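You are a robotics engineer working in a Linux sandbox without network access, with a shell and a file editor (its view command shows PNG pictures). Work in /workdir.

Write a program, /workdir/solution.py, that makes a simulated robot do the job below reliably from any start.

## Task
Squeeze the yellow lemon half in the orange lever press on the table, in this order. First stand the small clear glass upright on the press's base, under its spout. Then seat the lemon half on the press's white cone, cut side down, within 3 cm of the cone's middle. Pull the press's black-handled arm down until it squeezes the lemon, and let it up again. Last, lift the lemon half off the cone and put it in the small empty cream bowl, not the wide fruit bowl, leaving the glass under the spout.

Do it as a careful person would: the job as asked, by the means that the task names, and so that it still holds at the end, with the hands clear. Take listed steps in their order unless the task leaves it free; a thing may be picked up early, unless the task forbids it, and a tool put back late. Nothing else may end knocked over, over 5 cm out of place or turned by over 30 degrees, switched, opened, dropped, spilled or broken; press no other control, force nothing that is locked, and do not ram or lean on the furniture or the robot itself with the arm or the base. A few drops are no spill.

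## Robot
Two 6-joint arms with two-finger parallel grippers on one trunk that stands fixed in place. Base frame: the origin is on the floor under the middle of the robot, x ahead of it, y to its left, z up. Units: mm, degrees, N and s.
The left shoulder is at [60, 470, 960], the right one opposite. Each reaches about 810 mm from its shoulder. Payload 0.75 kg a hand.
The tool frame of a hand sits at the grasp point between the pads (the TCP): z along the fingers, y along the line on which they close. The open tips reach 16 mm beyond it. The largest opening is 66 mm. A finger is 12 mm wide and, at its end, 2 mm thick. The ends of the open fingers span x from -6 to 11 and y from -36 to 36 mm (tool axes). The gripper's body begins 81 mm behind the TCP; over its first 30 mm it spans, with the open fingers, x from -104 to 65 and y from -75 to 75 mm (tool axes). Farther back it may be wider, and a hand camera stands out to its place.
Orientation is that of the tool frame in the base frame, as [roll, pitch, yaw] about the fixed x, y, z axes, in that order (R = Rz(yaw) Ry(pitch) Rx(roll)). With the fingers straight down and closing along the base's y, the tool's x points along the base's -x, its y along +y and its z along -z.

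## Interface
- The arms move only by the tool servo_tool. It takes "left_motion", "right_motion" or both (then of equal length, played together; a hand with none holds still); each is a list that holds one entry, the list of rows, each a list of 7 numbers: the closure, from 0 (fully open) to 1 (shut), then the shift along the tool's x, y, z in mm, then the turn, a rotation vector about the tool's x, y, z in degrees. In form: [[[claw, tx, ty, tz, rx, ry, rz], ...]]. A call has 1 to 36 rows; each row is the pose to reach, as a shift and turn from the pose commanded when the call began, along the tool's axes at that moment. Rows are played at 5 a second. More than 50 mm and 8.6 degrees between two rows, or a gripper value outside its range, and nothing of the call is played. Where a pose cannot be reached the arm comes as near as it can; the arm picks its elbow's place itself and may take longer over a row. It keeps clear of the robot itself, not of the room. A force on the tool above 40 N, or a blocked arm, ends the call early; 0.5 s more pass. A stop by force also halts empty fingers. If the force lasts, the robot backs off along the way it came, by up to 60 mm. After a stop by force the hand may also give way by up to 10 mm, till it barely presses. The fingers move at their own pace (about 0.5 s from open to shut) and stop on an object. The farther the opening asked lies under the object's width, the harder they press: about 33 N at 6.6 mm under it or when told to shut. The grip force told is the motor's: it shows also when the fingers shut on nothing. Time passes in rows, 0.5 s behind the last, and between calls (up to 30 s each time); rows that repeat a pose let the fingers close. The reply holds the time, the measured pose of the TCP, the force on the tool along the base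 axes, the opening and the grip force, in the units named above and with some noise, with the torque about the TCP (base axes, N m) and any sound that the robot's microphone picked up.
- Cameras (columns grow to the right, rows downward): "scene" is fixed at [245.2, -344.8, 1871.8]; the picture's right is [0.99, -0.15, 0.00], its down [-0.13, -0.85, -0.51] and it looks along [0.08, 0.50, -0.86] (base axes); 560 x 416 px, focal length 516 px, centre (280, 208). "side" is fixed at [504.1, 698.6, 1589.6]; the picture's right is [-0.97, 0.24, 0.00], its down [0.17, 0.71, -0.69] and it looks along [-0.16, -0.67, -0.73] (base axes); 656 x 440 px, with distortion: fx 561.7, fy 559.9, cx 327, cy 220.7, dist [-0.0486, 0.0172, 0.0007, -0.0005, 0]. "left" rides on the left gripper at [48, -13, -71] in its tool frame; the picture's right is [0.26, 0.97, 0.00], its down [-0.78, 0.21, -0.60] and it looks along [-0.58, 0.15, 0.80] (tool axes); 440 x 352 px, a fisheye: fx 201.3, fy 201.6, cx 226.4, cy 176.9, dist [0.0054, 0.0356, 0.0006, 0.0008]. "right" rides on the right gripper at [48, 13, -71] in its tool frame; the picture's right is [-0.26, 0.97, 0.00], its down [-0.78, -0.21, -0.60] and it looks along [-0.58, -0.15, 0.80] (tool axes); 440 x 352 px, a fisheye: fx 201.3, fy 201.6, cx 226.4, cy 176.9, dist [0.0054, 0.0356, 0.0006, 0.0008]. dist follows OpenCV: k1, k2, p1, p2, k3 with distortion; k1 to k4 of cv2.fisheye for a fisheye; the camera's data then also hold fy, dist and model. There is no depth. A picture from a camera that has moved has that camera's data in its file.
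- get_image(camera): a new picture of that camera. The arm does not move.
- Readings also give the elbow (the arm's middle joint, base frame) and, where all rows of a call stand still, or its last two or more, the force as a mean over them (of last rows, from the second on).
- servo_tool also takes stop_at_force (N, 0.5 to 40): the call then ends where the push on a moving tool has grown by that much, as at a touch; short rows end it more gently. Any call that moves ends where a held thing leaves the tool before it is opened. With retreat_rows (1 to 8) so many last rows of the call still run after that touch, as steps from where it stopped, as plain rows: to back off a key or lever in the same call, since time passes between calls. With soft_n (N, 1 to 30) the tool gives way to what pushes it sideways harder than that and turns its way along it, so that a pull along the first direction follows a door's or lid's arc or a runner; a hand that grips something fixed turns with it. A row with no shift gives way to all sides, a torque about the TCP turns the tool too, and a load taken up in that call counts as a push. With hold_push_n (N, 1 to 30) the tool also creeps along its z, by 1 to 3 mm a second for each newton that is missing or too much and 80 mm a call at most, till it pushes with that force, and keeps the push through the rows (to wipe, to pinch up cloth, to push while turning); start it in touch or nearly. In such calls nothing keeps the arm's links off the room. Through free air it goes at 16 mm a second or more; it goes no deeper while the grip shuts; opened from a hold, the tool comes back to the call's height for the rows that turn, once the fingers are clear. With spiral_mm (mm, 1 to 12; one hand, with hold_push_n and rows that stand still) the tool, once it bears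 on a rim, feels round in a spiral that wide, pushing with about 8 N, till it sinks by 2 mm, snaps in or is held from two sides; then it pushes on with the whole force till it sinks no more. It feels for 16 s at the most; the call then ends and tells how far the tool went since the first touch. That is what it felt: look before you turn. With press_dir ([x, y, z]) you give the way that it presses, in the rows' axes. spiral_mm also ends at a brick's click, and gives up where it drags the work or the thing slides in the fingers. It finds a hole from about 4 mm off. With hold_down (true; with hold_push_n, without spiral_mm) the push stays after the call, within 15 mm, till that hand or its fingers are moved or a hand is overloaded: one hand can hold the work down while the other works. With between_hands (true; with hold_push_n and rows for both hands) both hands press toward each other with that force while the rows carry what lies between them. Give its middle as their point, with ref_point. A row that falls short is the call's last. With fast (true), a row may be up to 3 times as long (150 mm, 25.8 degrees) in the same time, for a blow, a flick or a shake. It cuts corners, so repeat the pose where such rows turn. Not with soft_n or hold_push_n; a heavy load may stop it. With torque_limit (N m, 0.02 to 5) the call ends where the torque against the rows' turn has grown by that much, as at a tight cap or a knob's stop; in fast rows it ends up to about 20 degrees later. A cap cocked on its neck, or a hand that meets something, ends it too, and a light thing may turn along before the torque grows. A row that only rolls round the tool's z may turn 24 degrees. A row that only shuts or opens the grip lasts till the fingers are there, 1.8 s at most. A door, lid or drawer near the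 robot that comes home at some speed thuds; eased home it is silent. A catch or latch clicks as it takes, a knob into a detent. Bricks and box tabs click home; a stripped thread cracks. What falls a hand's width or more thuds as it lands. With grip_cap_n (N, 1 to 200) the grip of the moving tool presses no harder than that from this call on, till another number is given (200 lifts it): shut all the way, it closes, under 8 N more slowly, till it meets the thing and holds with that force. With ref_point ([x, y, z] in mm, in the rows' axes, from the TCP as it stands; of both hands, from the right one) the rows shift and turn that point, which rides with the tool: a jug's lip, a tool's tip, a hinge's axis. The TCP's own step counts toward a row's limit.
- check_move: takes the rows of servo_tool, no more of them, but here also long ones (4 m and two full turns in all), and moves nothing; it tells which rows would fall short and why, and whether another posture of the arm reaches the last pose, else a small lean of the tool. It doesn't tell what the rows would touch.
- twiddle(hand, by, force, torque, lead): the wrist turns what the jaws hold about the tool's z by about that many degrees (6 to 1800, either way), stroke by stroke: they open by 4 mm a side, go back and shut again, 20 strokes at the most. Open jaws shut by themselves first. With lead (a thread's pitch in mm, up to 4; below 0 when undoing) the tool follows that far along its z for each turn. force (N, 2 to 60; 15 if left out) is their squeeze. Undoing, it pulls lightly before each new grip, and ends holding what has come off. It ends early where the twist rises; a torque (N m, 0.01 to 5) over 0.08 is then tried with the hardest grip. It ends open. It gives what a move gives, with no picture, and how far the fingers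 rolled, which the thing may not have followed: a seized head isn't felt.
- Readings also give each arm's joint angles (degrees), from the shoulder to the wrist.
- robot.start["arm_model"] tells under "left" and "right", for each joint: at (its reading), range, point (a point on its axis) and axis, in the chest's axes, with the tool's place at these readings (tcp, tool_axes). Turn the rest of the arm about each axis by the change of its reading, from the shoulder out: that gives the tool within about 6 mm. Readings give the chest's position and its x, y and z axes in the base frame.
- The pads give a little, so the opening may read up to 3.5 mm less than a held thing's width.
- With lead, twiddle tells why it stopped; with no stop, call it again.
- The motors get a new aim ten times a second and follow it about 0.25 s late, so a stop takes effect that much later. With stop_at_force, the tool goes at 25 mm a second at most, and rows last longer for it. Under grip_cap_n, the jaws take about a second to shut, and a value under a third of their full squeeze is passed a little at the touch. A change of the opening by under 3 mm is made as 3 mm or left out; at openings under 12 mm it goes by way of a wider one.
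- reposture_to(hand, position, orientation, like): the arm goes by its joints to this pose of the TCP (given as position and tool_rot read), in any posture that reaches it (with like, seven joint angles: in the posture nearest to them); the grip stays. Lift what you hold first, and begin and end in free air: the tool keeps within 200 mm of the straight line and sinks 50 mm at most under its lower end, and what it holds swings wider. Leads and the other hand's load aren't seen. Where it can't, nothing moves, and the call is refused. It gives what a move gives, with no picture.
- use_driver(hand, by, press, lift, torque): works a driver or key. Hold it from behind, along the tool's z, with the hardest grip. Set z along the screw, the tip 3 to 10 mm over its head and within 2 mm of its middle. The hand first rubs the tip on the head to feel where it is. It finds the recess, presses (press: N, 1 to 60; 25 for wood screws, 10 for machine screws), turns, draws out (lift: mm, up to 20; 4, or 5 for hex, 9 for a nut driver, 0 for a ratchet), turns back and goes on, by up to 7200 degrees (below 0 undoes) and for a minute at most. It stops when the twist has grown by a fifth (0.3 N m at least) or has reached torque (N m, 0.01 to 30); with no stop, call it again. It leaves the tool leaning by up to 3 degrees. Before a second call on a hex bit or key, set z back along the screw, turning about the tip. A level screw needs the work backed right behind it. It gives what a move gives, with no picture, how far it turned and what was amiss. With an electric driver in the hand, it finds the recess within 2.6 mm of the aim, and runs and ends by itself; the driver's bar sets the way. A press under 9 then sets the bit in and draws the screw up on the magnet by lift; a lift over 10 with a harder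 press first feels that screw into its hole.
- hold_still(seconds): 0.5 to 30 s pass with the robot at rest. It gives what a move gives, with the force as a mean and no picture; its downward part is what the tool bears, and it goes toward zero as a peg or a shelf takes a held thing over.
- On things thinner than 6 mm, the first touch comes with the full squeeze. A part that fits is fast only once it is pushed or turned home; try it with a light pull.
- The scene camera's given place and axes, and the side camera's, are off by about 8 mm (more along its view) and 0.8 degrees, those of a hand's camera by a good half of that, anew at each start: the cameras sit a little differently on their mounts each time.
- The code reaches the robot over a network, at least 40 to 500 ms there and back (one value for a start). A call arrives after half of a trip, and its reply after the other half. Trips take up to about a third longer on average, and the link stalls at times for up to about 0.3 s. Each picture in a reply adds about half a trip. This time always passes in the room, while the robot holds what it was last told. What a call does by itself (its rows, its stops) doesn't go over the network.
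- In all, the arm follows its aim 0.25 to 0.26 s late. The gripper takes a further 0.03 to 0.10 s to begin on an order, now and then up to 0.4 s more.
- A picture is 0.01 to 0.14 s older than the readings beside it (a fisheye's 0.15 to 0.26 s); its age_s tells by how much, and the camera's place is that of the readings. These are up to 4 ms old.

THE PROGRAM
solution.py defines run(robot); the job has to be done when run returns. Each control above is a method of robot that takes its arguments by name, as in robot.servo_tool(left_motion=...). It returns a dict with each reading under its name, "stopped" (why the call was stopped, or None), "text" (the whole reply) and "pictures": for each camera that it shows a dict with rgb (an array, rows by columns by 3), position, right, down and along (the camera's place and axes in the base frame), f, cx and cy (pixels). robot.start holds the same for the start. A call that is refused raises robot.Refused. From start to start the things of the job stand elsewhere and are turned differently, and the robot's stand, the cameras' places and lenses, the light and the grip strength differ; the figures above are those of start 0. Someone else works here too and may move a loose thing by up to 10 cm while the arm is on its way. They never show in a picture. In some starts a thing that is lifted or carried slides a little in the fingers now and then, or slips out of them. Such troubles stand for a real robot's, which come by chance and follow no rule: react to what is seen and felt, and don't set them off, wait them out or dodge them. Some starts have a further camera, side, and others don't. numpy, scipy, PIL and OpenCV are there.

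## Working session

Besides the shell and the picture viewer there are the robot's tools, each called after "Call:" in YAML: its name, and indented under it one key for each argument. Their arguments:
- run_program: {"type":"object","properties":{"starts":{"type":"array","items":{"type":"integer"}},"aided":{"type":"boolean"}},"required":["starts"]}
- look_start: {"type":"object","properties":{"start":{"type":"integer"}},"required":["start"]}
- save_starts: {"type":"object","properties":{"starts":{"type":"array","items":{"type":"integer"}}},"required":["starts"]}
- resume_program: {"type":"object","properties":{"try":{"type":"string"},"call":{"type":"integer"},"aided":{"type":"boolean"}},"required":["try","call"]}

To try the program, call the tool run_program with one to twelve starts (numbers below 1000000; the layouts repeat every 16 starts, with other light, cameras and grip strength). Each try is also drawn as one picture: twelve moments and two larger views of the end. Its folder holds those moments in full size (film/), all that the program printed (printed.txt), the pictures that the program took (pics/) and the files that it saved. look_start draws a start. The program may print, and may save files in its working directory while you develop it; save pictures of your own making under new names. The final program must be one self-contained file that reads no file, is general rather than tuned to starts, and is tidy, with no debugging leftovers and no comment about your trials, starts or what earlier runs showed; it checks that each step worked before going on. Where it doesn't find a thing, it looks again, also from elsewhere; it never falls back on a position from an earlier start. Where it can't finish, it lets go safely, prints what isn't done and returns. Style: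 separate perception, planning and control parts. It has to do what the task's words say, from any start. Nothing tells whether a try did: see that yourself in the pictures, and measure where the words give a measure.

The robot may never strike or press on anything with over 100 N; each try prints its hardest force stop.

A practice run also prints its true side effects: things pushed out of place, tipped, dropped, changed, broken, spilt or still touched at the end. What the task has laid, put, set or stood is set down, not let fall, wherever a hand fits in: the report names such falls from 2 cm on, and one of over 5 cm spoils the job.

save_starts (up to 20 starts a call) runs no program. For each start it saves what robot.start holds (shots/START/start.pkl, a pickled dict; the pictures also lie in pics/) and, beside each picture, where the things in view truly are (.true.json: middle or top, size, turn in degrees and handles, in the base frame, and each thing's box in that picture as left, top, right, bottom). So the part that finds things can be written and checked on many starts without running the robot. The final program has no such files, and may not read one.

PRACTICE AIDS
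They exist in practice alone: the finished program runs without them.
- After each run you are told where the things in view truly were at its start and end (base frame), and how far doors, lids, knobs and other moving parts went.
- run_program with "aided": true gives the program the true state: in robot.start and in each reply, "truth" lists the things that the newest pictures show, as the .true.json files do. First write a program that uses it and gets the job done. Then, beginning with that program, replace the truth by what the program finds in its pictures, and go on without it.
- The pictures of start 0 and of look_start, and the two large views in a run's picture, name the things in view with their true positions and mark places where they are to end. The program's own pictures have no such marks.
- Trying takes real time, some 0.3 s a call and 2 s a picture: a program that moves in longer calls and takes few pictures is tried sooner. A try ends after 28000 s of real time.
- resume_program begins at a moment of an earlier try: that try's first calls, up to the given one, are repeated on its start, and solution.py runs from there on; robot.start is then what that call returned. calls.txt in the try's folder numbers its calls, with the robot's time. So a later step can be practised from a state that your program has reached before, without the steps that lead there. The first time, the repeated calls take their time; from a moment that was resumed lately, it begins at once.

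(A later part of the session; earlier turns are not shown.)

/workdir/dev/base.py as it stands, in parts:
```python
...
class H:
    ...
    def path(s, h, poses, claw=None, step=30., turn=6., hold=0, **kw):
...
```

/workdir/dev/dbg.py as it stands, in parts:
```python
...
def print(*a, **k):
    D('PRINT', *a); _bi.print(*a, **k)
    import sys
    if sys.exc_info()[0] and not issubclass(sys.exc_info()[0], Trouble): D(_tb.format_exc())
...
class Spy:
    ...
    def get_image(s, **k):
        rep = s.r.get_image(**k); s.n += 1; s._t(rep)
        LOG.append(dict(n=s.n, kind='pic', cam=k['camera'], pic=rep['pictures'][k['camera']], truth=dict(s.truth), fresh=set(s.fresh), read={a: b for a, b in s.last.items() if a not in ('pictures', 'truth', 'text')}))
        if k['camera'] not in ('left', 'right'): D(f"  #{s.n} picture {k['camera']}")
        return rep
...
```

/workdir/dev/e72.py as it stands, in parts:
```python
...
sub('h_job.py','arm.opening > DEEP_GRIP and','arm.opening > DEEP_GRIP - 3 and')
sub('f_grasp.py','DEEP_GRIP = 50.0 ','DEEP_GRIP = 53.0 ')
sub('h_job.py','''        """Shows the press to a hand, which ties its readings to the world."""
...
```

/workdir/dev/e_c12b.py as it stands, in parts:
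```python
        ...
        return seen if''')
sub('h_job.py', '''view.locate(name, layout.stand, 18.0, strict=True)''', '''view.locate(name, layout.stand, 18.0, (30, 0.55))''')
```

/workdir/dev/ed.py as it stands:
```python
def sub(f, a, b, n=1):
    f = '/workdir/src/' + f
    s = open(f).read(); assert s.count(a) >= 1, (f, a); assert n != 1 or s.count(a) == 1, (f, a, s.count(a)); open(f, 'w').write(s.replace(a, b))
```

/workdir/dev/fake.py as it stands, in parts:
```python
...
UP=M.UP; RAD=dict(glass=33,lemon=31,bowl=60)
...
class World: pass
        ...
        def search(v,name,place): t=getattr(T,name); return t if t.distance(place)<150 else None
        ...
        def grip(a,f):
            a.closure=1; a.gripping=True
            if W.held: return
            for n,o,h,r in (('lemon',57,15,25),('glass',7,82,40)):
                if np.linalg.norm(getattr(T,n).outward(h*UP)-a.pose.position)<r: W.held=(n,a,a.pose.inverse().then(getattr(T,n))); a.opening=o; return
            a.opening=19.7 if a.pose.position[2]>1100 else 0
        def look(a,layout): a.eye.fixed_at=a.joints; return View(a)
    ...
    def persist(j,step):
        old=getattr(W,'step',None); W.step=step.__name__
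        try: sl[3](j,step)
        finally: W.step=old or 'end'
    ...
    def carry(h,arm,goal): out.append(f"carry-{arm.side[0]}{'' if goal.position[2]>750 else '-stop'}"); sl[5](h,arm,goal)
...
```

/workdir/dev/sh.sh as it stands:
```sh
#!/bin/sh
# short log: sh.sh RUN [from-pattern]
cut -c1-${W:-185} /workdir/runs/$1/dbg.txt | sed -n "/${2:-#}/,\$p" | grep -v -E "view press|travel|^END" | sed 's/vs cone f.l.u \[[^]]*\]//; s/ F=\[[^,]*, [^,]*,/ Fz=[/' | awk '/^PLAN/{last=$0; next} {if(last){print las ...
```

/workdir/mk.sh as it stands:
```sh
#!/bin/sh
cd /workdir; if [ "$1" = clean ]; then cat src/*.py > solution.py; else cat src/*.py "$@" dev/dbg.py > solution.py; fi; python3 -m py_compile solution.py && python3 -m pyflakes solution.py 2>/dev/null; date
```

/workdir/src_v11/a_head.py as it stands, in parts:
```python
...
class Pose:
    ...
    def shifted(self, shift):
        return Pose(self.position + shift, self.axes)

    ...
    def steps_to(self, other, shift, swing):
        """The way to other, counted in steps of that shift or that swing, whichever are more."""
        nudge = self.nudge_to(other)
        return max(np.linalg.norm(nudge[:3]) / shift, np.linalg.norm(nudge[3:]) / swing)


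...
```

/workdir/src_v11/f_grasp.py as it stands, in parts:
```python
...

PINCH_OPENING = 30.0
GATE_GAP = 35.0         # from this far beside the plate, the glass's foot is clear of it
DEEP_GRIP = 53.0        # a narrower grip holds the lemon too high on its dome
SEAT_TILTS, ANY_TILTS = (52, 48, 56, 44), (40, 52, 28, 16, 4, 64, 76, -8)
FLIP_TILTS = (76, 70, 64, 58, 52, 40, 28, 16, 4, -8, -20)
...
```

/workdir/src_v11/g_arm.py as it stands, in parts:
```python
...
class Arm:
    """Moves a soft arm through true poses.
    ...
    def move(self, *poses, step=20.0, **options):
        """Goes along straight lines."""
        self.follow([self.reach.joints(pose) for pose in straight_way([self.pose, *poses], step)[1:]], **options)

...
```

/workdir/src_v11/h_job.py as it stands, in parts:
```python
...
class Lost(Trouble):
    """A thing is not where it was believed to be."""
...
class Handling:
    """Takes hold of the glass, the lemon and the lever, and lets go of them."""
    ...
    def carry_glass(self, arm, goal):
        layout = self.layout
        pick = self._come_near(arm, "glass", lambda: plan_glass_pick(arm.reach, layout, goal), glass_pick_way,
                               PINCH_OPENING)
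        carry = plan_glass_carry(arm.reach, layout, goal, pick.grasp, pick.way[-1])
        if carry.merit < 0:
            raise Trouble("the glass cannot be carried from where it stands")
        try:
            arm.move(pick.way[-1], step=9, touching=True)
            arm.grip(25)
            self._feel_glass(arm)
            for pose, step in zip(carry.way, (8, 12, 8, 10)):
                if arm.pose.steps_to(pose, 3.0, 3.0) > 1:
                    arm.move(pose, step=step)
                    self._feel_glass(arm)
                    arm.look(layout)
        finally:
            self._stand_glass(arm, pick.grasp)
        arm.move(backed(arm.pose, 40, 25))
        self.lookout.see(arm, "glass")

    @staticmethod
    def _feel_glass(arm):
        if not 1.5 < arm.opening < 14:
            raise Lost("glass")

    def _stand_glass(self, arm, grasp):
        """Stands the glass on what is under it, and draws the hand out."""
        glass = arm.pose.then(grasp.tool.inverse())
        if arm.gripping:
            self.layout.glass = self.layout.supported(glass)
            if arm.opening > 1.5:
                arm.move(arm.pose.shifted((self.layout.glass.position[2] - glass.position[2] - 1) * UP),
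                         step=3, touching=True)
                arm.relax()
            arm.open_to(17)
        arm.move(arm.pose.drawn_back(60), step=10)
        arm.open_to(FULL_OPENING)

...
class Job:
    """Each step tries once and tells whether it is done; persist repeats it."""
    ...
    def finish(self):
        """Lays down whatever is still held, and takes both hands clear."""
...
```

View /workdir/v/m.png

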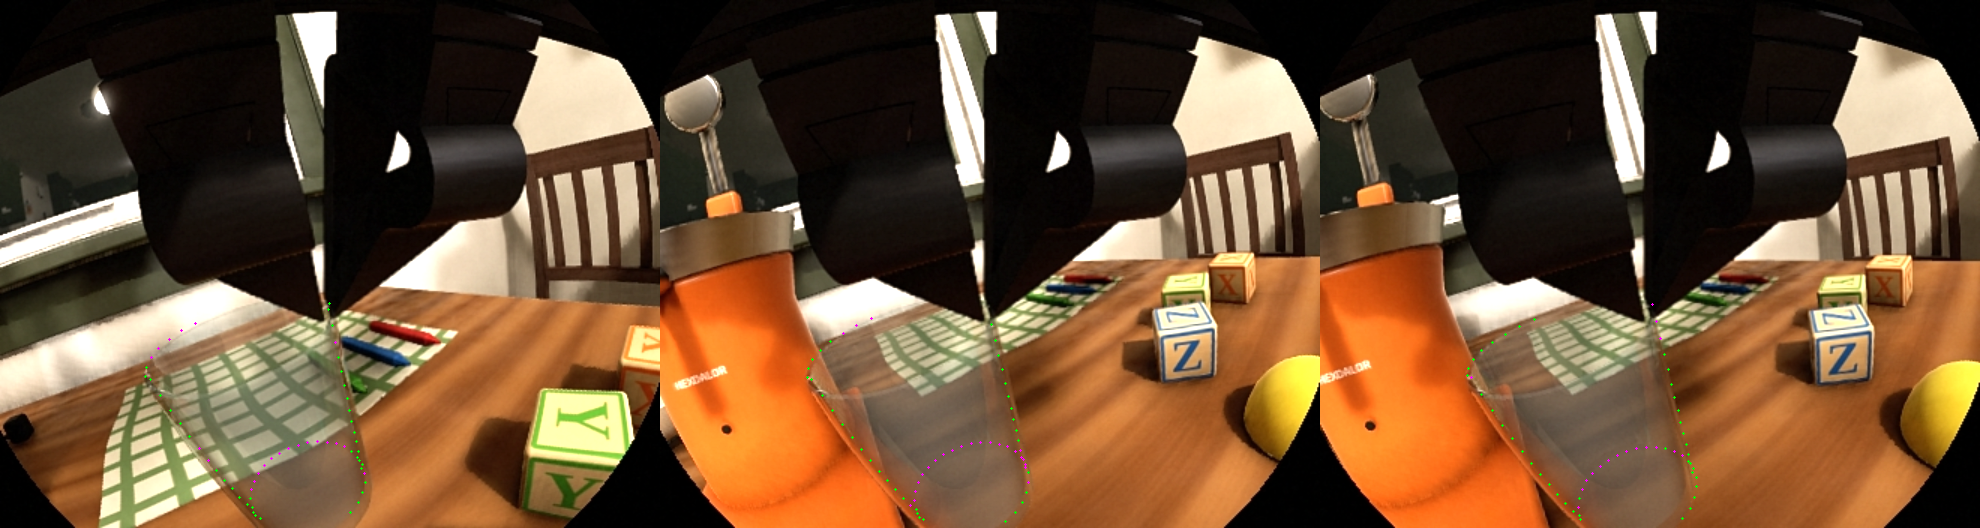

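```bash
cd /workdir && cp solution.py /tmp/keep.py && cat > solution.py <<'EOF'
def run(robot):
    r = robot.get_image(camera="right")
    for rep in (robot.start, r):
        t = rep.get("truth") or []
        t = t["things"] if isinstance(t, dict) else t
        print([x for x in t if x["name"] == "juice glass"], rep.get("right_position"), rep.get("right_grip_width"), rep.get("right_grip_force"))
EOF
```

```text
(no output)
```

Call:
resume_program:
  try: "037_start4022"
  call: 19
  aided: true

```text
start 4022: the program ran to its end; ended at 41 s after 1 calls; force stops 0; side effects: juice glass is still touched; picture: runs/038_start4022/film.png
truly, at the start (base frame, mm): juice glass middle [480.0, -183.0, 790.0], turned 31.0 degrees; juice spout stand top [396.0, 58.0, 760.0], turned -91.0 degrees; lemon half middle [295.0, -183.0, 763.0], turned 95.0 degrees; citrus press middle [474.0, 56.0, 858.0], turned -91.0 degrees; citrus press arm middle [551.0, 55.0, 1098.0], turned to -0.0 degrees (shut 0.0, open 78.0); dessert bowl middle [388.0, 234.0, 771.0], turned 89.0 degrees; carrot baby food jar lid middle [380.0, 460.0, 808.0], turned -90.0 degrees; carrot baby food jar middle [380.0, 460.0, 778.0], turned -90.0 degrees; letter block middle [380.0, -340.0, 765.0], turned 90.0 degrees; toddler spoon middle [380.0, 350.0, 748.0], turned 102.0 degrees
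truly, at the end (base frame, mm): juice glass middle [397.0, -53.0, 798.0], turned 32.0 degrees; juice spout stand top [396.0, 58.0, 760.0], turned -91.0 degrees; lemon half middle [295.0, -183.0, 763.0], turned 95.0 degrees; citrus press middle [474.0, 56.0, 858.0], turned -91.0 degrees; citrus press arm middle [551.0, 55.0, 1098.0], turned to -0.0 degrees (shut 0.0, open 78.0); dessert bowl middle [388.0, 234.0, 771.0], turned 89.0 degrees; letter block middle [380.0, -210.0, 765.0], turned 124.0 degrees; reamer cone middle [513.0, 56.0, 914.0], slid to -0.0 (shut 0.0, open 4.0); letter block middle [405.0, -275.0, 765.0], turned 107.0 degrees; letter block middle [380.0, -340.0, 765.0], turned 90.0 degrees; crayon middle [601.0, -269.0, 752.0], turned 87.0 degrees; citrus press cord middle [648.0, 62.0, 764.0]; place mat middle [660.0, -219.0, 746.0], its own corners [[793.0, -377.0, 746.0], [778.0, -59.0, 746.0], [535.0, -64.0, 746.0], [550.0, -382.0, 746.0]], 100% lying open; crayon middle [600.0, -310.0, 752.0], turned 91.0 degrees; carrot baby food jar lid middle [380.0, 460.0, 808.0], turned -90.0 degrees; crayon middle [600.0, -349.0, 752.0], turned 90.0 degrees
truly, parts that move: citrus press arm turns from 0 (shut) to 78 (open) degrees: -0 at the start, -0 to -0 on the way, -0 at the end; reamer cone slides from 0 (shut) to 4 (open) mm: -0 at the start, -0 to -0 on the way, -0 at the end
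[{'name': 'juice glass', 'centre': [397.0, -53.0, 799.0], 'size': [68.0, 66.0, 90.0], 'yaw': 32.0, 'tilt': 3, 'foot_top_z': [752.0, 846.0]}] [379.7, -82.8, 856.6] 2.4 23.4
[{'name': 'juice glass', 'centre': [397.0, -53.0, 798.0], 'size': [68.0, 66.0, 90.0], 'yaw': 32.0, 'tilt': 3, 'foot_top_z': [751.0, 846.0]}] None None None
```

```bash
cd /workdir && cp /tmp/keep.py solution.py && cd dev && cat > t88.py <<'EOF'
import glob, re, numpy as np, os
rows=[]
for d in sorted(glob.glob('/workdir/runs/0[23]*_start*')):
    if not os.path.exists(d+'/dbg.txt'): continue
    w=None; seq=[]
    for l in open(d+'/dbg.txt'):
        m=re.search(r' w=([\d.]+) gf=([\d.]+)',l)
        if m:
            w=float(m.group(1))
            if re.search(r'(carry_glass|stand_glass|_take_glass)\.grip',l): seq.append(f'|g{w}')
            if 'STOP' in l and seq and w<15: seq.append('STOP')
        m=re.search(r'view press=(\w+).*tool=\[ *(\S+) +(\S+) +(\S+) *\] G\[(\S+), (\S+), (\S+)\]/(\d+)',l)
        if m: seq.append(f"{w}/{float(m.group(4).rstrip(']'))-float(m.group(7))-37.5:.0f}"+(f"/t{m.group(8)}" if int(m.group(8))>4 else ''))
    if seq: print(os.path.basename(d).replace('_start',':'),*seq)
EOF
python3 t88.py | tail -135
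```

```text
025:201 |g7.8 6.8/3/t5 6.7/2/t6 6.7/2/t6 6.7/1/t5
025:202 |g7.8 6.2/2/t6 6.2/2/t5 6.2/3/t6 6.2/4/t6
025:203 |g7.8 7.8/0/t5 7.8/-1/t5 7.8/-1 7.6/-2/t6 |g7.8 7.6/-1 7.3/-0 7.3/0 7.3/0
025:204 |g7.6 6.1/3/t6 6.1/3/t6 6.1/3/t6 6.1/4/t6
025:205 |g6.6 6.6/1 6.6/2 6.6/2 6.6/2
025:206 |g6.3 6.3/-1 6.3/-2 6.3/-2 6.3/-2 |g7.3 6.6/2 6.6/2 6.6/3 6.6/2
026:320 |g6.8 6.8/-1 6.8/4 6.8/3 6.8/3 |g8.6 8.6/-0 8.4/-1 8.4/-1 8.4/-1
026:321 |g8.0 8.0/-0 7.7/-0 7.7/-0/t5 7.7/-0/t5
026:322 |g7.2 7.2/1 7.2/2 7.2/3 7.2/3
026:323 |g9.0 8.1/-2/t5 7.8/-1/t5 7.8/-2/t6 7.8/-2/t6
026:324 |g7.5 4.8/3/t9 4.8/4/t9 4.8/3/t10 4.8/3/t10
026:325 |g6.8 6.8/-2/t7 6.8/-0/t7 6.8/1/t7 6.8/0/t7
026:326 |g6.9 6.3/3 6.3/5 6.3/4 6.3/4
026:327 |g7.9 6.2/0/t7 6.2/1/t7 6.2/0/t7
026:328 |g8.1 6.2/2/t7 6.0/3/t9 6.0/2/t9
026:329 |g7.0 6.0/4 5.5/5/t5 5.5/5/t5 5.5/4/t5
026:331 |g7.6 6.8/4 6.1/6/t6 6.1/5/t5 6.1/5/t6 |g8.3 7.6/-2/t5 7.6/-0/t6 7.6/-1/t6 7.6/-1/t6
026:335 |g8.0 8.0/0 8.0/2 8.0/1 8.0/1
027:331 |g7.6 7.6/0/t5 4.7/2/t13 4.7/3/t13 4.7/1/t13 |g7.6 5.8/2/t7 5.4/3/t8 5.4/4/t7 5.4/3/t8
027:346 |g6.2 5.7/6 5.6/6 5.6/6 5.6/6
027:347 |g8.4 7.4/1 7.3/1 7.2/2 7.2/1 |g8.0 7.9/-2/t5 5.2/2/t12 5.2/2/t12 5.1/2/t11
027:348 |g7.6 6.7/1 6.7/2 6.7/2 6.7/2
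027:349 |g6.9 6.9/2 6.9/2 6.9/2 6.9/2
027:350 |g8.8 7.0/0/t6 6.9/-1/t7 6.9/-0/t7 6.9/0/t7
027:352 |g6.4 5.6/1 5.2/5/t5 5.2/5 5.2/5
027:356 |g8.2 5.9/2/t7 5.5/3/t7 5.5/3/t7 5.5/3/t7
027:357 |g7.5 5.4/2/t9 5.1/3/t9 5.1/3/t9
027:359 |g8.4 7.8/-1/t5 7.6/0/t5 7.6/-1/t6
027:361 |g8.4 8.1/0 8.0/-1/t5 8.0/-0 8.0/-1/t5
027:363 |g7.2 6.8/2 6.8/2 6.8/2 6.8/1 |g8.0 6.8/0/t5 6.8/-0/t6 6.8/0/t6 6.8/0/t5
034:400 |g7.7 7.7/-1 7.7/-0 7.7/0 7.7/0/t5
034:4004 |g8.1 6.9/0 6.9/0 6.9/0 6.9/1
034:4005 |g8.0 7.6/-1 7.6/-2/t5 7.6/-1/t5 2.6/17
034:4006 |g7.8 7.4/-1 7.4/3 7.4/4 7.4/1 STOP STOP
034:4007 |g8.2 5.8/2/t8 5.8/1/t8 5.8/1/t8 5.8/2/t8 STOP
034:402 |g8.8 7.4/-0 7.2/-2/t5 7.2/-1
034:409 |g7.9 7.7/0 5.5/1/t9 5.5/2/t9 5.5/1/t9
034:411 |g8.0 7.9/2 6.8/0/t6 6.8/1/t5 6.8/1/t6 |g7.2 7.0/1 6.9/2 6.9/2 6.9/2
034:412 |g7.5 7.5/1 7.5/1 7.5/1 7.5/2
034:413 |g8.2 4.5/2/t13 4.5/1/t13 4.2/2/t15 |g8.3 6.2/3/t8 6.2/3/t8
034:414 |g7.8 7.7/1 7.6/-2/t5 7.6/-1/t5
034:415 |g6.1 5.9/0 5.9/1 5.9/3
035:4006 |g7.6 6.0/1/t7 6.0/3/t7 6.0/4/t7 6.0/3/t7 STOP
035:417 |g8.1 7.8/-1/t5 7.8/-1/t5 7.8/-1/t6
035:418 |g7.8 7.3/-1/t6 7.3/-1/t5 7.3/-2/t6 7.3/-1/t6
035:419 |g7.9 5.5/2/t9 5.4/1/t9 5.4/2/t9
035:420 |g8.0 7.0/0 7.0/-1 7.0/-1 7.0/1
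035:424 |g7.7 7.1/3 7.0/1 7.0/0 7.0/2
035:426 |g8.0 7.7/0 7.7/-1 7.6/1
035:429 |g8.8 7.7/1 7.7/0 7.7/1
035:430 |g8.4 8.4/-0 8.1/1 8.1/0 8.1/1
035:431 |g7.0 7.0/2 7.0/2 7.0/3
036:433 |g7.7 5.5/2/t9 5.3/2/t8 5.3/3/t8
036:434 |g8.3 7.6/-0 7.6/-1 7.6/0
036:435 |g9.9 6.8/-2/t10 6.6/-2/t10 6.6/-2/t9 6.6/-2/t10
036:437 |g8.1 7.8/-1 7.6/-1/t5 7.6/-1/t5 7.6/-1/t5
036:440 |g7.3 7.2/2 7.0/2 7.0/2 7.0/3
036:442 |g7.4 5.3/2/t7 5.2/2/t7 5.2/2/t7 5.2/3/t7
036:445 |g7.8 7.5/1 7.3/1 5.7/3/t6
036:447 |g7.1 7.0/2 7.0/1 7.0/0 7.0/2
```

```bash
cd /workdir/dev && sed -i "s#runs/0\[23\]\*_start#runs/0[0123]*_start#" t88.py && python3 t88.py > /tmp/o.txt; wc -l /tmp/o.txt; grep -E "/([7-9]|[1-9][0-9])( |/|$)|STOP" /tmp/o.txt; echo; cat ../runs/028_start4004/printed.txt | head -5; head -32 ../runs/028_start4004/calls.txt | tr '\n' ';'; ls ../runs/028_start4004/pics | grep png | head -20 | tr '\n' ' '; grep -h "stand_glass" ../runs/028_*/printed.txt ../runs/034*/printed.txt | sort | uniq -c
```

```text
100 /tmp/o.txt
013:3 |g6.8 6.7/1 6.7/1 6.7/0/t5 6.7/0/t5 STOP
014:7 |g9.0 5.9/-0/t10 5.9/-1/t11 5.9/-1/t10 5.3/-0/t13 STOP
015:27 |g7.0 STOP |g5.9 5.8/2 5.8/3 5.8/3 5.8/3 |g8.0 6.2/-0/t7 6.2/1/t7 6.2/2/t8 6.1/1/t10
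019:33 |g8.2 7.8/1 7.4/2 7.4/2 7.4/2 STOP
034:4005 |g8.0 7.6/-1 7.6/-2/t5 7.6/-1/t5 2.6/17
034:4006 |g7.8 7.4/-1 7.4/3 7.4/4 7.4/1 STOP STOP
034:4007 |g8.2 5.8/2/t8 5.8/1/t8 5.8/1/t8 5.8/2/t8 STOP
035:4006 |g7.6 6.0/1/t7 6.0/3/t7 6.0/4/t7 6.0/3/t7 STOP

stand_glass: the left arm was stopped: stopped in row 14 (left hand): the held thing left the tool; the commanded pose is now the measured one
stand_glass: the glass is not where it was
stand_glass: the glass was not found
stand_glass: the glass was not found
stand_glass: the glass was not found
1 0.2 s get_image;2 5.7 s servo_tool;3 5.9 s get_image;4 23.9 s servo_tool;5 24.1 s get_image;6 26.0 s servo_tool;7 27.8 s servo_tool;8 28.0 s get_image;9 30.4 s servo_tool;10 32.9 s servo_tool;11 34.5 s servo_tool;12 34.7 s get_image;13 38.8 s servo_tool;14 40.2 s servo_tool;15 42.5 s servo_tool;16 44.0 s servo_tool;17 59.4 s servo_tool;18 59.6 s get_image;19 61.9 s servo_tool;20 62.1 s get_image;21 64.5 s servo_tool;22 69.4 s servo_tool;23 69.6 s get_image;24 72.7 s servo_tool;25 72.9 s get_image;26 77.8 s servo_tool;27 78.0 s get_image;28 84.4 s servo_tool;29 84.6 s get_image;30 85.9 s get_image;31 91.6 s servo_tool;32 91.7 s get_image;000_left.png 000_right.png 000_scene.png 000_side.png 001_scene.png 004_left.png 007_left.png 010_left.png 015_left.png 024_left.png 026_left.png 030_left.png 033_left.png 036_left.png 039_scene.png 040_side.png 043_left.png 045_left.png 048_left.png 052_right.png       2 stand_glass: the glass is not where it was
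      2 stand_glass: the glass lies otherwise than planned
     10 stand_glass: the glass was not found
      1 stand_glass: the left arm was stopped: stopped in row 14 (left hand): the held thing left the tool; the commanded pose is now the measured one
```

```bash
cd /workdir/dev && cat > e_c12c.py <<'EOF'
from ed import sub
sub('f_grasp.py', '''PINCH_OPENING = 30.0
''', '''PINCH_OPENING = 30.0
DEEP_PINCH = 4.0        # the pads span the glass's curved wall; a narrower pinch holds only the edge of its rim
EDGE_HANG = 16.0        # how much lower the glass then hangs
''')
sub('h_job.py', '''            arm.grip(25)
            self._feel_glass(arm)
            for pose, step in zip(carry.way, (8, 12, 8, 10)):
                if arm.pose.steps_to(pose, 3.0, 3.0) > 1:
                    arm.move(pose, step=step)
                    self._feel_glass(arm)
                    arm.look(layout)
        finally:
''', '''            arm.grip(25)
            for pose, step in zip(carry.way, (8, 12, 8, 10)):
                if not self._holds_glass_well(arm):
                    break
                if arm.pose.steps_to(pose, 3.0, 3.0) > 1:
                    arm.move(pose, step=step)
                    arm.look(layout)
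        finally:
''')
sub('h_job.py', '''    def _feel_glass(arm):
        if not 1.5 < arm.opening < 14:
            raise Lost("glass")
''', '''    def _holds_glass_well(arm):
        """A glass that has slid down in the fingers would catch its foot on the plate's edge."""
        if not 1.5 < arm.opening < 14:
            raise Lost("glass")
        if arm.opening < DEEP_PINCH:
            print("The glass hangs by its rim's edge: it is set down and taken anew.")
        return arm.opening >= DEEP_PINCH
''')
sub('h_job.py', '''                arm.move(arm.pose.shifted((self.layout.glass.position[2] - glass.position[2] - 1) * UP),
                         step=3, touching=True)
''', '''                gap = glass.position[2] - self.layout.glass.position[2] - EDGE_HANG * (arm.opening < DEEP_PINCH)
                arm.move(arm.pose.shifted(-(max(gap, 0) + 1) * UP), step=3, touching=True)
''')
EOF
python3 e_c12c.py; cd ..; python3 dev/lint.py; sed -n '/def carry_glass/,/def take_lemon/p' src/h_job.py; sed -n 1,200p dev/fake.py
```

```text
unused ['_', 'run']
    def carry_glass(self, arm, goal):
        layout = self.layout
        pick = self._come_near(arm, "glass", lambda: plan_glass_pick(arm.reach, layout, goal), glass_pick_way,
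                               PINCH_OPENING)
        carry = plan_glass_carry(arm.reach, layout, goal, pick.grasp, pick.way[-1])
        if carry.merit < 0:
            raise Trouble("the glass cannot be carried from where it stands")
        try:
            arm.move(pick.way[-1], step=9, touching=True)
            arm.grip(25)
            for pose, step in zip(carry.way, (8, 12, 8, 10)):
                if not self._holds_glass_well(arm):
                    break
                if arm.pose.steps_to(pose, 3.0, 3.0) > 1:
                    arm.move(pose, step=step)
                    arm.look(layout)
        finally:
            self._stand_glass(arm, pick.grasp)
        arm.move(backed(arm.pose, 40, 25))
        self.lookout.see(arm, "glass")

    @staticmethod
    def _holds_glass_well(arm):
        """A glass that has slid down in the fingers would catch its foot on the plate's edge."""
        if not 1.5 < arm.opening < 14:
            raise Lost("glass")
        if arm.opening < DEEP_PINCH:
            print("The glass hangs by its rim's edge: it is set down and taken anew.")
        return arm.opening >= DEEP_PINCH

    def _stand_glass(self, arm, grasp):
        """Stands the glass on what is under it, and draws the hand out."""
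        glass = arm.pose.then(grasp.tool.inverse())
        if arm.gripping:
            self.layout.glass = self.layout.supported(glass)
            if arm.opening > 1.5:
                gap = glass.position[2] - self.layout.glass.position[2] - EDGE_HANG * (arm.opening < DEEP_PINCH)
                arm.move(arm.pose.shifted(-(max(gap, 0) + 1) * UP), step=3, touching=True)
                arm.relax()
            arm.open_to(17)
        arm.move(arm.pose.drawn_back(60), step=10)
        arm.open_to(FULL_OPENING)

    def take_lemon(self, arm, planner):
# ideal dry run of the Job's decisions, with one thing moved
from t13 import *
import copy, traceback, os
from dataclasses import replace
UP=M.UP; RAD=dict(glass=33,lemon=31,bowl=60)
class Robot:
    class Refused(Exception): pass
class World: pass
def dry(s,which,seed,verbose=False):
    st,T,_=setup(s); W=World(); W.T=T; rng=np.random.default_rng(seed); out=[]; W.minc=99; W.where=''; W.moved=None; W.held=None; W.n=0; W.track=[]
    sv=M.Survey(M.Camera(st['pictures']['scene'])); shift=T.press.position-sv.press().position
    lk=M.Lookout(None,[]); lk.layout=T; lk._note_table(sv,shift); clutter=T.clutter.copy(); spots=list(T.free_spots); corners=T.corners
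    def free(name,p):
        ring=p+(RAD[name]+3)*M.heading_ring(24)+10*UP
        if not sv._read(sv.table,ring-shift).all(): return False
        if M.Room(T,('table','platform',name)).distances(ring).min()<4: return False
        for o in RAD:
            if o!=name and np.linalg.norm((getattr(T,o).position-p)[:2])<RAD[o]+RAD[name]+6: return False
        return np.linalg.norm(clutter-p[:2],axis=1).min()>RAD[name]
    def tumble(p,lo,hi):
        for k in range(400):
            q=np.r_[p[:2],745.]+rng.uniform(lo,hi+k/3)*M.heading(rng.uniform(0,360))
            if free('lemon',q): break
        A=M.turn(rng.choice([12,12,24])*M.heading(rng.uniform(0,360)))@M.OVERTURN
        T.lemon=M.Pose(q+35*UP,M.turn_onto(A[:,2])); return q
    def mover(arm,path=None):
        if which=='none': return
        if which.startswith('drop'):
            if W.moved is None and W.held and W.held[0]=='lemon' and W.step==('seat_lemon' if which=='drop' else 'bowl_lemon') and traceback.extract_stack()[-3].name=='travel':
                arm._go(path[rng.integers(len(path))]); p=T.lemon.position.copy(); W.held=None; arm.opening=0; W.moved=(p,tumble(p,0,90)); raise M.Trouble('slip')
            return
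        if which.startswith('slide'):
            if W.moved is None and W.held and W.held[0]=='lemon' and W.step==('seat_lemon' if which=='slide' else 'bowl_lemon') and traceback.extract_stack()[-3].name=='travel':
                a=rng.choice([-1,1])*rng.uniform(7,22); W.moved=(np.array([a,0]),np.zeros(2))
                W.held=('lemon',arm,M.Pose(np.array([0,0,10.]),M.turn([0,a,0])).then(M.Pose(np.array([0,0,-10.]))).then(W.held[2])); arm._go(arm.joints)
            return
        if W.moved is not None or which is None or (W.held and W.held[0]==which): return
        p=getattr(T,which).position
        if np.linalg.norm(arm.pose.position-p)<(215 if which!='lemon' else 175) and W.step==dict(glass='stand_glass',lemon='seat_lemon',bowl='bowl_lemon')[which]:
            for _ in range(200):
                q=p+rng.uniform(50,100)*M.heading(rng.uniform(0,360))
                if free(which,q): setattr(T,which,M.Pose(q)); W.moved=(p.copy(),q); return
            W.moved=(p,p)
    class View:
        sees_press=True
        def __init__(v,arm): v.tool=arm.pose; v.camera=None
        def locate(v,name,place,spread,agreement=None): t=getattr(T,name); return t if t.distance(place)<3*spread else None
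        def search(v,name,place): t=getattr(T,name); return t if t.distance(place)<150 else None
        def lemon_pose(v,g,*a,**k): return T.lemon
        def lemon_on_press(v): return T.lemon if T.on_press(T.lemon) and not W.held else None
        def cone_top(v): return T.cone.position
    class Sv:
        def __init__(v,*a): v.camera=sv.camera
        def press(v): return T.press
        def candidates(v,name): return [M.Pose(np.r_[getattr(T,name).position[:2],745.])]
        def lemons(v,h): return [T.lemon]
    class Arm(M.Arm):
        def _go(a,j):
            a.joints=j; a.read=a.aim=a.kinematics.pose(j)
            if W.held and W.held[1] is a: setattr(T,W.held[0],a.pose.then(W.held[2]))
        def follow(a,path,touching=False,**k):
            if a.kinematics.margin(path[-1])<-8: raise M.Trouble('a pose is out of reach')
            who=[f.name for f in traceback.extract_stack()][-4:-1]; W.n+=1
            ign=('table','lemon','cone','bowl','funnel')+(('lever',) if W.step=='squeeze_lemon' else ())+(('glass',) if W.step=='stand_glass' and 'travel' not in who else ())
            c=a.reach.clearances(path,M.Room(T,ign),M.hand_points(a.opening))[0].min()
            if c<W.minc: W.minc=c; W.where=W.step+':'+'.'.join(who)
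            if W.held and W.held[0]=='lemon':
                for q in path: W.track.append((W.step,a.reach.pose(q).then(W.held[2]).position))
            a._go(path[-1]); mover(a,path)
        def ease_to(a,p): a._go(a.reach.joints(p))
        def nod(a,r): a._go(a.reach.joints(a.pose.shifted(r*UP)))
        def relax(a): pass
        def open_to(a,o):
            a.closure=1-o/66; a.opening=o; a.lemon=None; a.gripping=False
            if W.held and W.held[1] is a:
                n=W.held[0]; p=getattr(T,n); W.held=None
                if n=='lemon' and T.on_press(p): T.lemon=T.cone
                elif n=='lemon' and T.in_bowl(p): T.lemon=T.bowl.shifted(7.5*UP)
                elif n=='lemon' and p.lean>84: out.append(f'back{p.lean:.0f}'); tumble(p.position,20,50)
                else: (n=='lemon' and p.lean>45 and out.append(f'righted{p.lean:.0f}')); setattr(T,n,T.supported(p))
        def grip(a,f):
            a.closure=1; a.gripping=True
            if W.held: return
            for n,o,h,r in (('lemon',57,15,25),('glass',7,82,40)):
                if np.linalg.norm(getattr(T,n).outward(h*UP)-a.pose.position)<r: W.held=(n,a,a.pose.inverse().then(getattr(T,n))); a.opening=o; return
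            a.opening=19.7 if a.pose.position[2]>1100 else 0
        def look(a,layout): a.eye.fixed_at=a.joints; return View(a)
    def note(self,*a): self.layout.clutter=clutter; self.layout.free_spots=spots; self.layout.corners=corners
    def pr(*a): out.append(' '.join(map(str,a)))
    saved={k:getattr(M,k) for k in ('Arm','Survey')}; sl=(M.Lookout._note_table,M.Lookout._fixed_surveys,M.Handling._stroke,M.Job.persist,M.Job._shift_lemon,M.Handling.carry_glass)
    def persist(j,step):
        old=getattr(W,'step',None); W.step=step.__name__
        try: sl[3](j,step)
        finally: W.step=old or 'end'
    def shift_lemon(j): out.append('shift'); sl[4](j)
    def carry(h,arm,goal): out.append(f"carry-{arm.side[0]}{'' if goal.position[2]>750 else '-stop'}"); sl[5](h,arm,goal)
    M.Arm=Arm; M.Survey=Sv; M.print=pr; M.Lookout._note_table=note; M.Lookout._fixed_surveys=lambda self:iter([Sv()]); M.Handling._stroke=lambda *a:True
    M.Job.persist=persist; M.Job._shift_lemon=shift_lemon; M.Handling.carry_glass=carry
    rb=Robot(); rb.start=st; t=time.time()
    try: M.run(rb)
    finally:
        for k,v in saved.items(): setattr(M,k,v)
        M.Lookout._note_table,M.Lookout._fixed_surveys,M.Handling._stroke,M.Job.persist,M.Job._shift_lemon,M.Handling.carry_glass=sl
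    ok=T.in_bowl(T.lemon) and T.glass.distance(T.stand)<20 and not any('Not done' in o for o in out)
    short=[]; pickle.dump((W.track,T.press.position,T.bowl.position,T.glass.position),open(f'/tmp/track{s}.pkl','wb'))
    for o in out:
        if 'otherwise' in o: continue
        if not short or short[-1]!=o: short.append(o[-45:])
    print('ok  ' if ok else 'FAIL',s,which,seed,W.moved and (W.moved[0][:2],W.moved[1][:2]),f'n{W.n} c{W.minc:.0f}',W.where if W.minc<4 else '',short[:12],f'{time.time()-t:.0f}s',flush=True)
if __name__=='__main__':
    which=sys.argv[1].split(','); seeds=eval(sys.argv[2])
    for seed in seeds:
        for s in map(int,sys.argv[3:]):
            for w in which: dry(s,w,seed*100+s)
```

```bash
cd /workdir && (cd dev && OMP_NUM_THREADS=1 timeout 280 python3 fake.py none "[0]" 6 9 2>&1 | tail -3); ./mk.sh
```

```text
ok   6 none 6 None n37 c8  ['carry-r'] 10s
ok   9 none 9 None n32 c7  ['carry-l'] 11s
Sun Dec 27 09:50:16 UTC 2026
```

Call:
run_program:
  starts: [4022,4005,4021]
  aided: true

```text
start 4022: the program ran to its end; ended at 225 s after 116 calls; force stops 0; side effects: none; picture: runs/039_start4022/film.png
truly, at the start (base frame, mm): juice glass middle [480.0, -183.0, 790.0], turned 31.0 degrees; juice spout stand top [396.0, 58.0, 760.0], turned -91.0 degrees; lemon half middle [295.0, -183.0, 763.0], turned 95.0 degrees; citrus press middle [474.0, 56.0, 858.0], turned -91.0 degrees; citrus press arm middle [551.0, 55.0, 1098.0], turned to -0.0 degrees (shut 0.0, open 78.0); dessert bowl middle [388.0, 234.0, 771.0], turned 89.0 degrees; carrot baby food jar lid middle [380.0, 460.0, 808.0], turned -90.0 degrees; carrot baby food jar middle [380.0, 460.0, 778.0], turned -90.0 degrees; letter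 block middle [380.0, -340.0, 765.0], turned 90.0 degrees; toddler spoon middle [380.0, 350.0, 748.0], turned 102.0 degrees
truly, at the end (base frame, mm): juice glass middle [390.0, 45.0, 806.0], turned 40.0 degrees; juice spout stand top [396.0, 58.0, 760.0], turned -91.0 degrees; lemon half middle [385.0, 236.0, 772.0], turned 163.0 degrees; citrus press middle [474.0, 56.0, 858.0], turned -91.0 degrees; citrus press arm middle [551.0, 55.0, 1098.0], turned to -0.0 degrees (shut 0.0, open 78.0); dessert bowl middle [388.0, 234.0, 771.0], turned 89.0 degrees; carrot baby food jar lid middle [380.0, 460.0, 808.0], turned -90.0 degrees; carrot baby food jar middle [380.0, 460.0, 778.0], turned -90.0 degrees; letter block middle [380.0, -340.0, 765.0], turned 90.0 degrees; toddler spoon middle [380.0, 350.0, 748.0], turned 102.0 degrees
truly, parts that move: citrus press arm turns from 0 (shut) to 78 (open) degrees: -0 at the start, -0 to 62.8 on the way, -0 at the end; reamer cone slides from 0 (shut) to 4 (open) mm: -0 at the start, -0 to 4 on the way, -0 at the end; left table drawer slides from 0 (shut) to 260 (open) mm: 0 at the start, 0 to 0 on the way, 0 at the end; nook window sash slides from 0 (shut) to 470 (open) mm: -0 at the start, -0 to -0 on the way, -0 at the end
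cpu 37 calls 116

start 4005: the program ran to its end; ended at 219 s after 102 calls; force stops 0; side effects: none; picture: runs/039_start4005/film.png
truly, at the start (base frame, mm): juice glass middle [463.0, -63.0, 790.0], turned -57.0 degrees; juice spout stand top [423.0, 100.0, 760.0], turned -90.0 degrees; lemon half middle [284.0, -184.0, 763.0], turned -98.0 degrees; citrus press middle [501.0, 100.0, 858.0], turned -90.0 degrees; citrus press arm middle [578.0, 100.0, 1098.0], turned to -0.0 degrees (shut 0.0, open 78.0); dessert bowl middle [450.0, 264.0, 771.0], turned -163.0 degrees; carrot baby food jar lid middle [380.0, 510.0, 808.0], turned -90.0 degrees; carrot baby food jar middle [380.0, 510.0, 778.0], turned -90.0 degrees; toddler spoon middle [380.0, 400.0, 748.0], turned 102.0 degrees; letter block middle [380.0, -290.0, 765.0], turned 90.0 degrees
truly, at the end (base frame, mm): juice glass middle [414.0, 98.0, 806.0], turned -69.0 degrees; juice spout stand top [423.0, 100.0, 760.0], turned -90.0 degrees; lemon half middle [448.0, 266.0, 771.0], turned -50.0 degrees; citrus press middle [501.0, 100.0, 858.0], turned -90.0 degrees; citrus press arm middle [578.0, 100.0, 1098.0], turned to -0.0 degrees (shut 0.0, open 78.0); dessert bowl middle [450.0, 264.0, 771.0], turned -163.0 degrees; carrot baby food jar lid middle [380.0, 510.0, 808.0], turned -90.0 degrees; carrot baby food jar middle [380.0, 510.0, 778.0], turned -90.0 degrees; toddler spoon middle [380.0, 400.0, 748.0], turned 102.0 degrees; letter block middle [380.0, -290.0, 765.0], turned 90.0 degrees
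truly, parts that move: citrus press arm turns from 0 (shut) to 78 (open) degrees: -0 at the start, -0 to 62.8 on the way, -0 at the end; reamer cone slides from 0 (shut) to 4 (open) mm: -0 at the start, -0 to 4 on the way, -0 at the end; left table drawer slides from 0 (shut) to 260 (open) mm: 0 at the start, 0 to 0 on the way, 0 at the end; nook window sash slides from 0 (shut) to 470 (open) mm: -0 at the start, -0 to -0 on the way, -0 at the end
cpu 38 calls 102

start 4021: the program ran to its end; ended at 189 s after 92 calls; force stops 0; side effects: none; picture: runs/039_start4021/film.png
truly, at the start (base frame, mm): juice glass middle [463.0, -63.0, 790.0], turned -57.0 degrees; juice spout stand top [423.0, 100.0, 760.0], turned -90.0 degrees; lemon half middle [284.0, -184.0, 763.0], turned -98.0 degrees; citrus press middle [501.0, 100.0, 858.0], turned -90.0 degrees; citrus press arm middle [578.0, 100.0, 1098.0], turned to -0.0 degrees (shut 0.0, open 78.0); dessert bowl middle [450.0, 264.0, 771.0], turned -163.0 degrees; carrot baby food jar lid middle [380.0, 510.0, 808.0], turned -90.0 degrees; carrot baby food jar middle [380.0, 510.0, 778.0], turned -90.0 degrees; toddler spoon middle [380.0, 400.0, 748.0], turned 102.0 degrees; letter block middle [380.0, -290.0, 765.0], turned 90.0 degrees
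truly, at the end (base frame, mm): juice glass middle [434.0, 106.0, 806.0], turned -34.0 degrees; juice spout stand top [423.0, 100.0, 760.0], turned -90.0 degrees; lemon half middle [448.0, 267.0, 772.0], turned -42.0 degrees; citrus press middle [501.0, 100.0, 858.0], turned -90.0 degrees; citrus press arm middle [578.0, 100.0, 1098.0], turned to -0.0 degrees (shut 0.0, open 78.0); dessert bowl middle [450.0, 264.0, 771.0], turned -163.0 degrees; carrot baby food jar lid middle [380.0, 510.0, 808.0], turned -90.0 degrees; carrot baby food jar middle [380.0, 510.0, 778.0], turned -90.0 degrees; toddler spoon middle [380.0, 400.0, 748.0], turned 102.0 degrees; letter block middle [380.0, -290.0, 765.0], turned 90.0 degrees
truly, parts that move: citrus press arm turns from 0 (shut) to 78 (open) degrees: -0 at the start, -0 to 62.9 on the way, -0 at the end; reamer cone slides from 0 (shut) to 4 (open) mm: -0 at the start, -0 to 4 on the way, -0 at the end; nook window sash slides from 0 (shut) to 470 (open) mm: -0 at the start, -0 to -0 on the way, -0 at the end
cpu 37 calls 92
```

```bash
cd /workdir; python3 dev/t88.py | tail -3; dev/sh.sh 039_start4022 "STEP stand_glass" | sed '/STEP seat_lemon/q'; dev/sh.sh 039_start4021 "STEP stand_glass" | sed '/STEP seat_lemon/q'; grep -A14 "carry_glass.grip" runs/039_start4022/dbg.txt | grep "view press" | cut -c1-200
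```

```text
039:4005 |g7.6 7.4/-1/t5 7.4/-1/t6 7.2/-1/t6 7.2/-1/t6
039:4021 |g8.2 7.7/1 7.7/0 4.4/4/t12
039:4022 |g8.4 5.4/1/t11 5.2/3/t11 5.2/2/t11 4.4/4/t14 |g10.0 5.6/1/t13 5.6/1/t13
STEP stand_glass
PLAN plan_glass_pick 0.55 tilt 46 y 32 az 10
     locate glass 62/76 shift=[ 6.1 -2.7 -2.1] -> [ 492.4 -199.6  745. ] | true [480.0, -183.0, 790.0] tilt 0 err [ 3.2 -7.7  0. ]
  #9 t=25.6 r _come_near.open_to r3 p=[400.6, -171.0, 909.8] Fz=[ 3.9] w=30.0 gf=0.0  
  #10 t=27.6 r _come_near.move r7 p=[465.7, -162.7, 872.0] Fz=[ 4.6] w=30.0 gf=0.0  
     locate glass 46/74 shift=[2.9 0.1 1.6] -> [ 495.3 -199.6  745. ] | true [480.0, -183.0, 790.0] tilt 0 err [ 6.1 -7.8  0. ]
PLAN plan_glass_carry 0.55 tilt 46 y 32 az 10
  #12 t=30.1 r carry_glass.move r7 p=[478.3, -159.1, 828.9] Fz=[ 5.7] w=30.0 gf=0.1  
  #13 t=32.5 r carry_glass.grip r6 p=[479.7, -158.0, 828.8] Fz=[ 4.1] w=8.4 gf=22.7  
  #14 t=34.2 r carry_glass.move r6 p=[478.4, -160.6, 859.6] Fz=[ -11.7] w=5.4 gf=29.9  
  #16 t=38.5 r carry_glass.move r16 p=[381.2, -18.3, 858.4] Fz=[ 2.0] w=5.2 gf=31.0  
  #18 t=40.1 r carry_glass.move r3 p=[393.0, -21.6, 856.0] Fz=[ 2.2] w=5.2 gf=30.3  
  #20 t=43.6 r carry_glass.move r12 p=[393.6, 82.3, 856.2] Fz=[ 1.0] w=4.4 gf=28.5  
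  #22 t=46.1 r _stand_glass.move r7 p=[393.5, 84.8, 849.0] Fz=[ 10.0] w=4.6 gf=28.4  
  #23 t=46.9 r _stand_glass.relax r1 p=[393.4, 84.8, 849.0] Fz=[ -2.3] w=4.6 gf=28.2  
  #24 t=48.6 r _stand_glass.open_to r3 p=[393.6, 84.9, 849.3] Fz=[ 0.2] w=16.6 gf=0.4  
  #25 t=50.6 r _stand_glass.move r7 p=[350.7, 77.6, 890.7] Fz=[ -5.5] w=16.6 gf=0.1  
  #26 t=53.0 r _stand_glass.open_to r3 p=[350.6, 77.7, 890.8] Fz=[ -0.7] w=65.8 gf=0.1  
  #27 t=54.4 r carry_glass.move r4 p=[311.8, 70.1, 915.4] Fz=[ -5.3] w=65.8 gf=0.1  
     locate glass 60/76 shift=[16.  10.7  1.3] -> [415.9  56.5 760.5] | true [413.0, 69.0, 806.0] tilt 0 err [-0.8 -2.1 -0.5]
STEP stand_glass
PLAN plan_glass_pick 0.53 tilt 46 y -32 az -80
     locate glass 62/77 shift=[ 0.5  0.3 -0.7] -> [416.4  56.8 760.5] | true [413.0, 69.0, 806.0] tilt 0 err [-0.4 -1.8 -0.5]
  #32 t=71.1 l _come_near.open_to r3 p=[368.0, 130.5, 901.7] Fz=[ 3.4] w=30.0 gf=0.1  
  #33 t=72.9 l _come_near.move r6 p=[375.3, 72.2, 866.2] Fz=[ 5.6] w=30.0 gf=0.3  
     locate glass 59/72 shift=[0.1 1.3 0.5] -> [416.5  58.1 760.5] | true [413.0, 69.0, 806.0] tilt 0 err [-0.2 -0.5 -0.5]
PLAN plan_glass_carry 0.53 tilt 46 y -32 az -90
  #35 t=75.2 l carry_glass.move r5 p=[379.0, 59.0, 842.9] Fz=[ 7.8] w=30.0 gf=0.4  
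  #36 t=77.5 l carry_glass.grip r6 p=[379.5, 58.1, 842.6] Fz=[ 6.0] w=10.0 gf=23.0  
  #37 t=79.4 l carry_glass.move r4 p=[379.4, 60.3, 857.4] Fz=[ -11.6] w=5.6 gf=22.6  
  #39 t=81.3 l carry_glass.move r4 p=[359.2, 57.8, 852.9] Fz=[ 1.8] w=5.6 gf=22.6  
  #41 t=83.4 l _stand_glass.move r6 p=[360.0, 55.7, 846.4] Fz=[ 11.0] w=5.6 gf=22.5  
  #42 t=84.2 l _stand_glass.relax r1 p=[358.9, 55.8, 846.2] Fz=[ -4.4] w=5.6 gf=22.5  
  #43 t=86.3 l _stand_glass.open_to r3 p=[359.0, 55.7, 846.4] Fz=[ 0.0] w=17.6 gf=0.3  
  #44 t=88.3 l _stand_glass.move r7 p=[355.5, 99.8, 889.8] Fz=[ -6.9] w=17.6 gf=0.1  
  #45 t=90.3 l _stand_glass.open_to r3 p=[355.2, 99.9, 890.5] Fz=[ -0.2] w=66.0 gf=0.1  
  #46 t=91.6 l carry_glass.move r4 p=[355.5, 140.3, 916.1] Fz=[ -6.3] w=66.0 gf=0.0  
     locate glass 68/76 shift=[ -4.6 -16.6  -0.4] -> [394.6  33.1 760.5] | true [390.0, 45.0, 806.0] tilt 0 err [ 0.3 -1.1 -0.5]
STEP seat_lemon
STEP stand_glass
PLAN plan_glass_pick 0.55 tilt 46 y 32 az 0
     locate glass 55/76 shift=[ 2.5  4.3 -0.1] -> [445.4 -77.1 745. ] | true [463.0, -63.0, 790.0] tilt 0 err [2.1 1.2 0. ]
  #6 t=22.9 l _come_near.open_to r3 p=[396.0, -37.2, 909.3] Fz=[ 1.5] w=29.9 gf=0.1  
  #7 t=24.7 l _come_near.move r6 p=[449.9, -35.5, 876.7] Fz=[ 4.1] w=29.9 gf=0.0  
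     locate glass 28/55 shift=[ 0.5 -0.8  0.2] -> [446.  -77.9 745. ] | true [463.0, -63.0, 790.0] tilt 0 err [2.6 0.4 0. ]
PLAN plan_glass_carry 0.55 tilt 46 y 32 az 0
  #9 t=27.4 l carry_glass.move r7 p=[461.3, -37.4, 833.5] Fz=[ 5.8] w=29.9 gf=0.0  
  #10 t=30.0 l carry_glass.grip r6 p=[462.7, -38.9, 834.0] Fz=[ 5.3] w=8.2 gf=24.2  
  #11 t=31.6 l carry_glass.move r5 p=[461.8, -36.3, 861.1] Fz=[ -10.5] w=7.7 gf=22.4  
  #13 t=34.6 l carry_glass.move r7 p=[416.8, 21.1, 863.0] Fz=[ -8.4] w=7.7 gf=27.4  
  #15 t=38.2 l carry_glass.move r12 p=[413.8, 124.6, 861.5] Fz=[ -8.7] w=4.4 gf=32.6  
  #17 t=40.8 l _stand_glass.move r7 p=[415.6, 123.8, 853.3] Fz=[ 12.6] w=4.4 gf=33.0  
  #18 t=41.6 l _stand_glass.relax r1 p=[415.7, 123.7, 853.3] Fz=[ -4.7] w=4.4 gf=33.2  
  #19 t=43.0 l _stand_glass.open_to r3 p=[415.9, 123.8, 853.5] Fz=[ -4.0] w=17.5 gf=0.1  
  #20 t=45.2 l _stand_glass.move r8 p=[373.4, 128.8, 897.3] Fz=[ -7.8] w=17.5 gf=0.0  
  #21 t=46.8 l _stand_glass.open_to r3 p=[372.6, 129.8, 897.8] Fz=[ -7.5] w=65.5 gf=0.0  
  #22 t=48.2 l carry_glass.move r4 p=[333.1, 130.6, 923.4] Fz=[ -6.5] w=65.5 gf=0.0  
     locate glass 59/76 shift=[17.2  7.3  0.6] -> [413.3  89.6 760.5] | true [434.0, 105.0, 806.0] tilt 0 err [ 1.9  0.5 -0.5]
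STEP seat_lemon
  #15 view press=False 8/8 new=[0. 0. 0. 0. 0. 0.] tool=[ 486.2 -169.7  858.8] G[488.0, -185.0, 820.0]/11
  #17 view press=True 36/41 new=[-11.9   4.    2.3   1.4  -0.9   1.2] tool=[378.5 -22.6 859.4] G[392.0, -43.0, 819.0]/11
  #19 view press=True 32/38 new=[ 0.4  0.2 -0.8 -0.  -0.1  0.2] tool=[390.7 -25.6 857. ] G[403.0, -47.0, 818.0]/11
  #21 view press=True 33/41 new=[ 0.3 -1.2  1.2 -0.2  0.2  0.6] tool=[391.4  76.9 858.5] G[408.0, 56.0, 817.0]/14
  #38 view press=True 32/33 new=[ 0.1  0.5  0.8  0.2 -0.1  0.1] tool=[386.4  56.1 860.2] G[417.0, 63.0, 822.0]/13
  #40 view press=True 30/33 new=[ 0.6 -0.   0.1 -0.   0.   0.1] tool=[367.1  51.7 855.9] G[396.0, 53.0, 817.0]/13
  #47 view press=True 52/55 new=[-0.3 -1.4 -1.5 -0.3  0.2 -0. ] tool=[363.2 132.4 918.4]
```

```bash
cd /workdir && cat > dev/sab2.py <<'EOF'
# development only: the first pinch is made too high, which is like a slide; only the glass step is run
_mv = Arm.move; _HIGH = []; _CH = []
def _mv2(self, *poses, step=20.0, **o):
    if step == 9 and not _HIGH:
        _HIGH.append(1); poses = [poses[0].shifted((12 + int(abs(poses[0].position[0]) * 1000) % 6) * UP)]
    _mv(self, *poses, step=step, **o)
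Arm.move = _mv2
_hw = Handling._holds_glass_well
def _hw2(arm):
    _CH.append(1)
    return True if len(_CH) <= 1 + (arm.side == 'right' or arm.pose.position[1] > -10) and len(_CH) <= 2 else _hw(arm)
Handling._holds_glass_well = staticmethod(_hw2)
def run(robot):
    job = Job(robot); job.persist(job.look_around); job.persist(job.stand_glass); job.finish()
EOF
./mk.sh dev/sab2.py
```

```text
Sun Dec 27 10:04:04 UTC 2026
```

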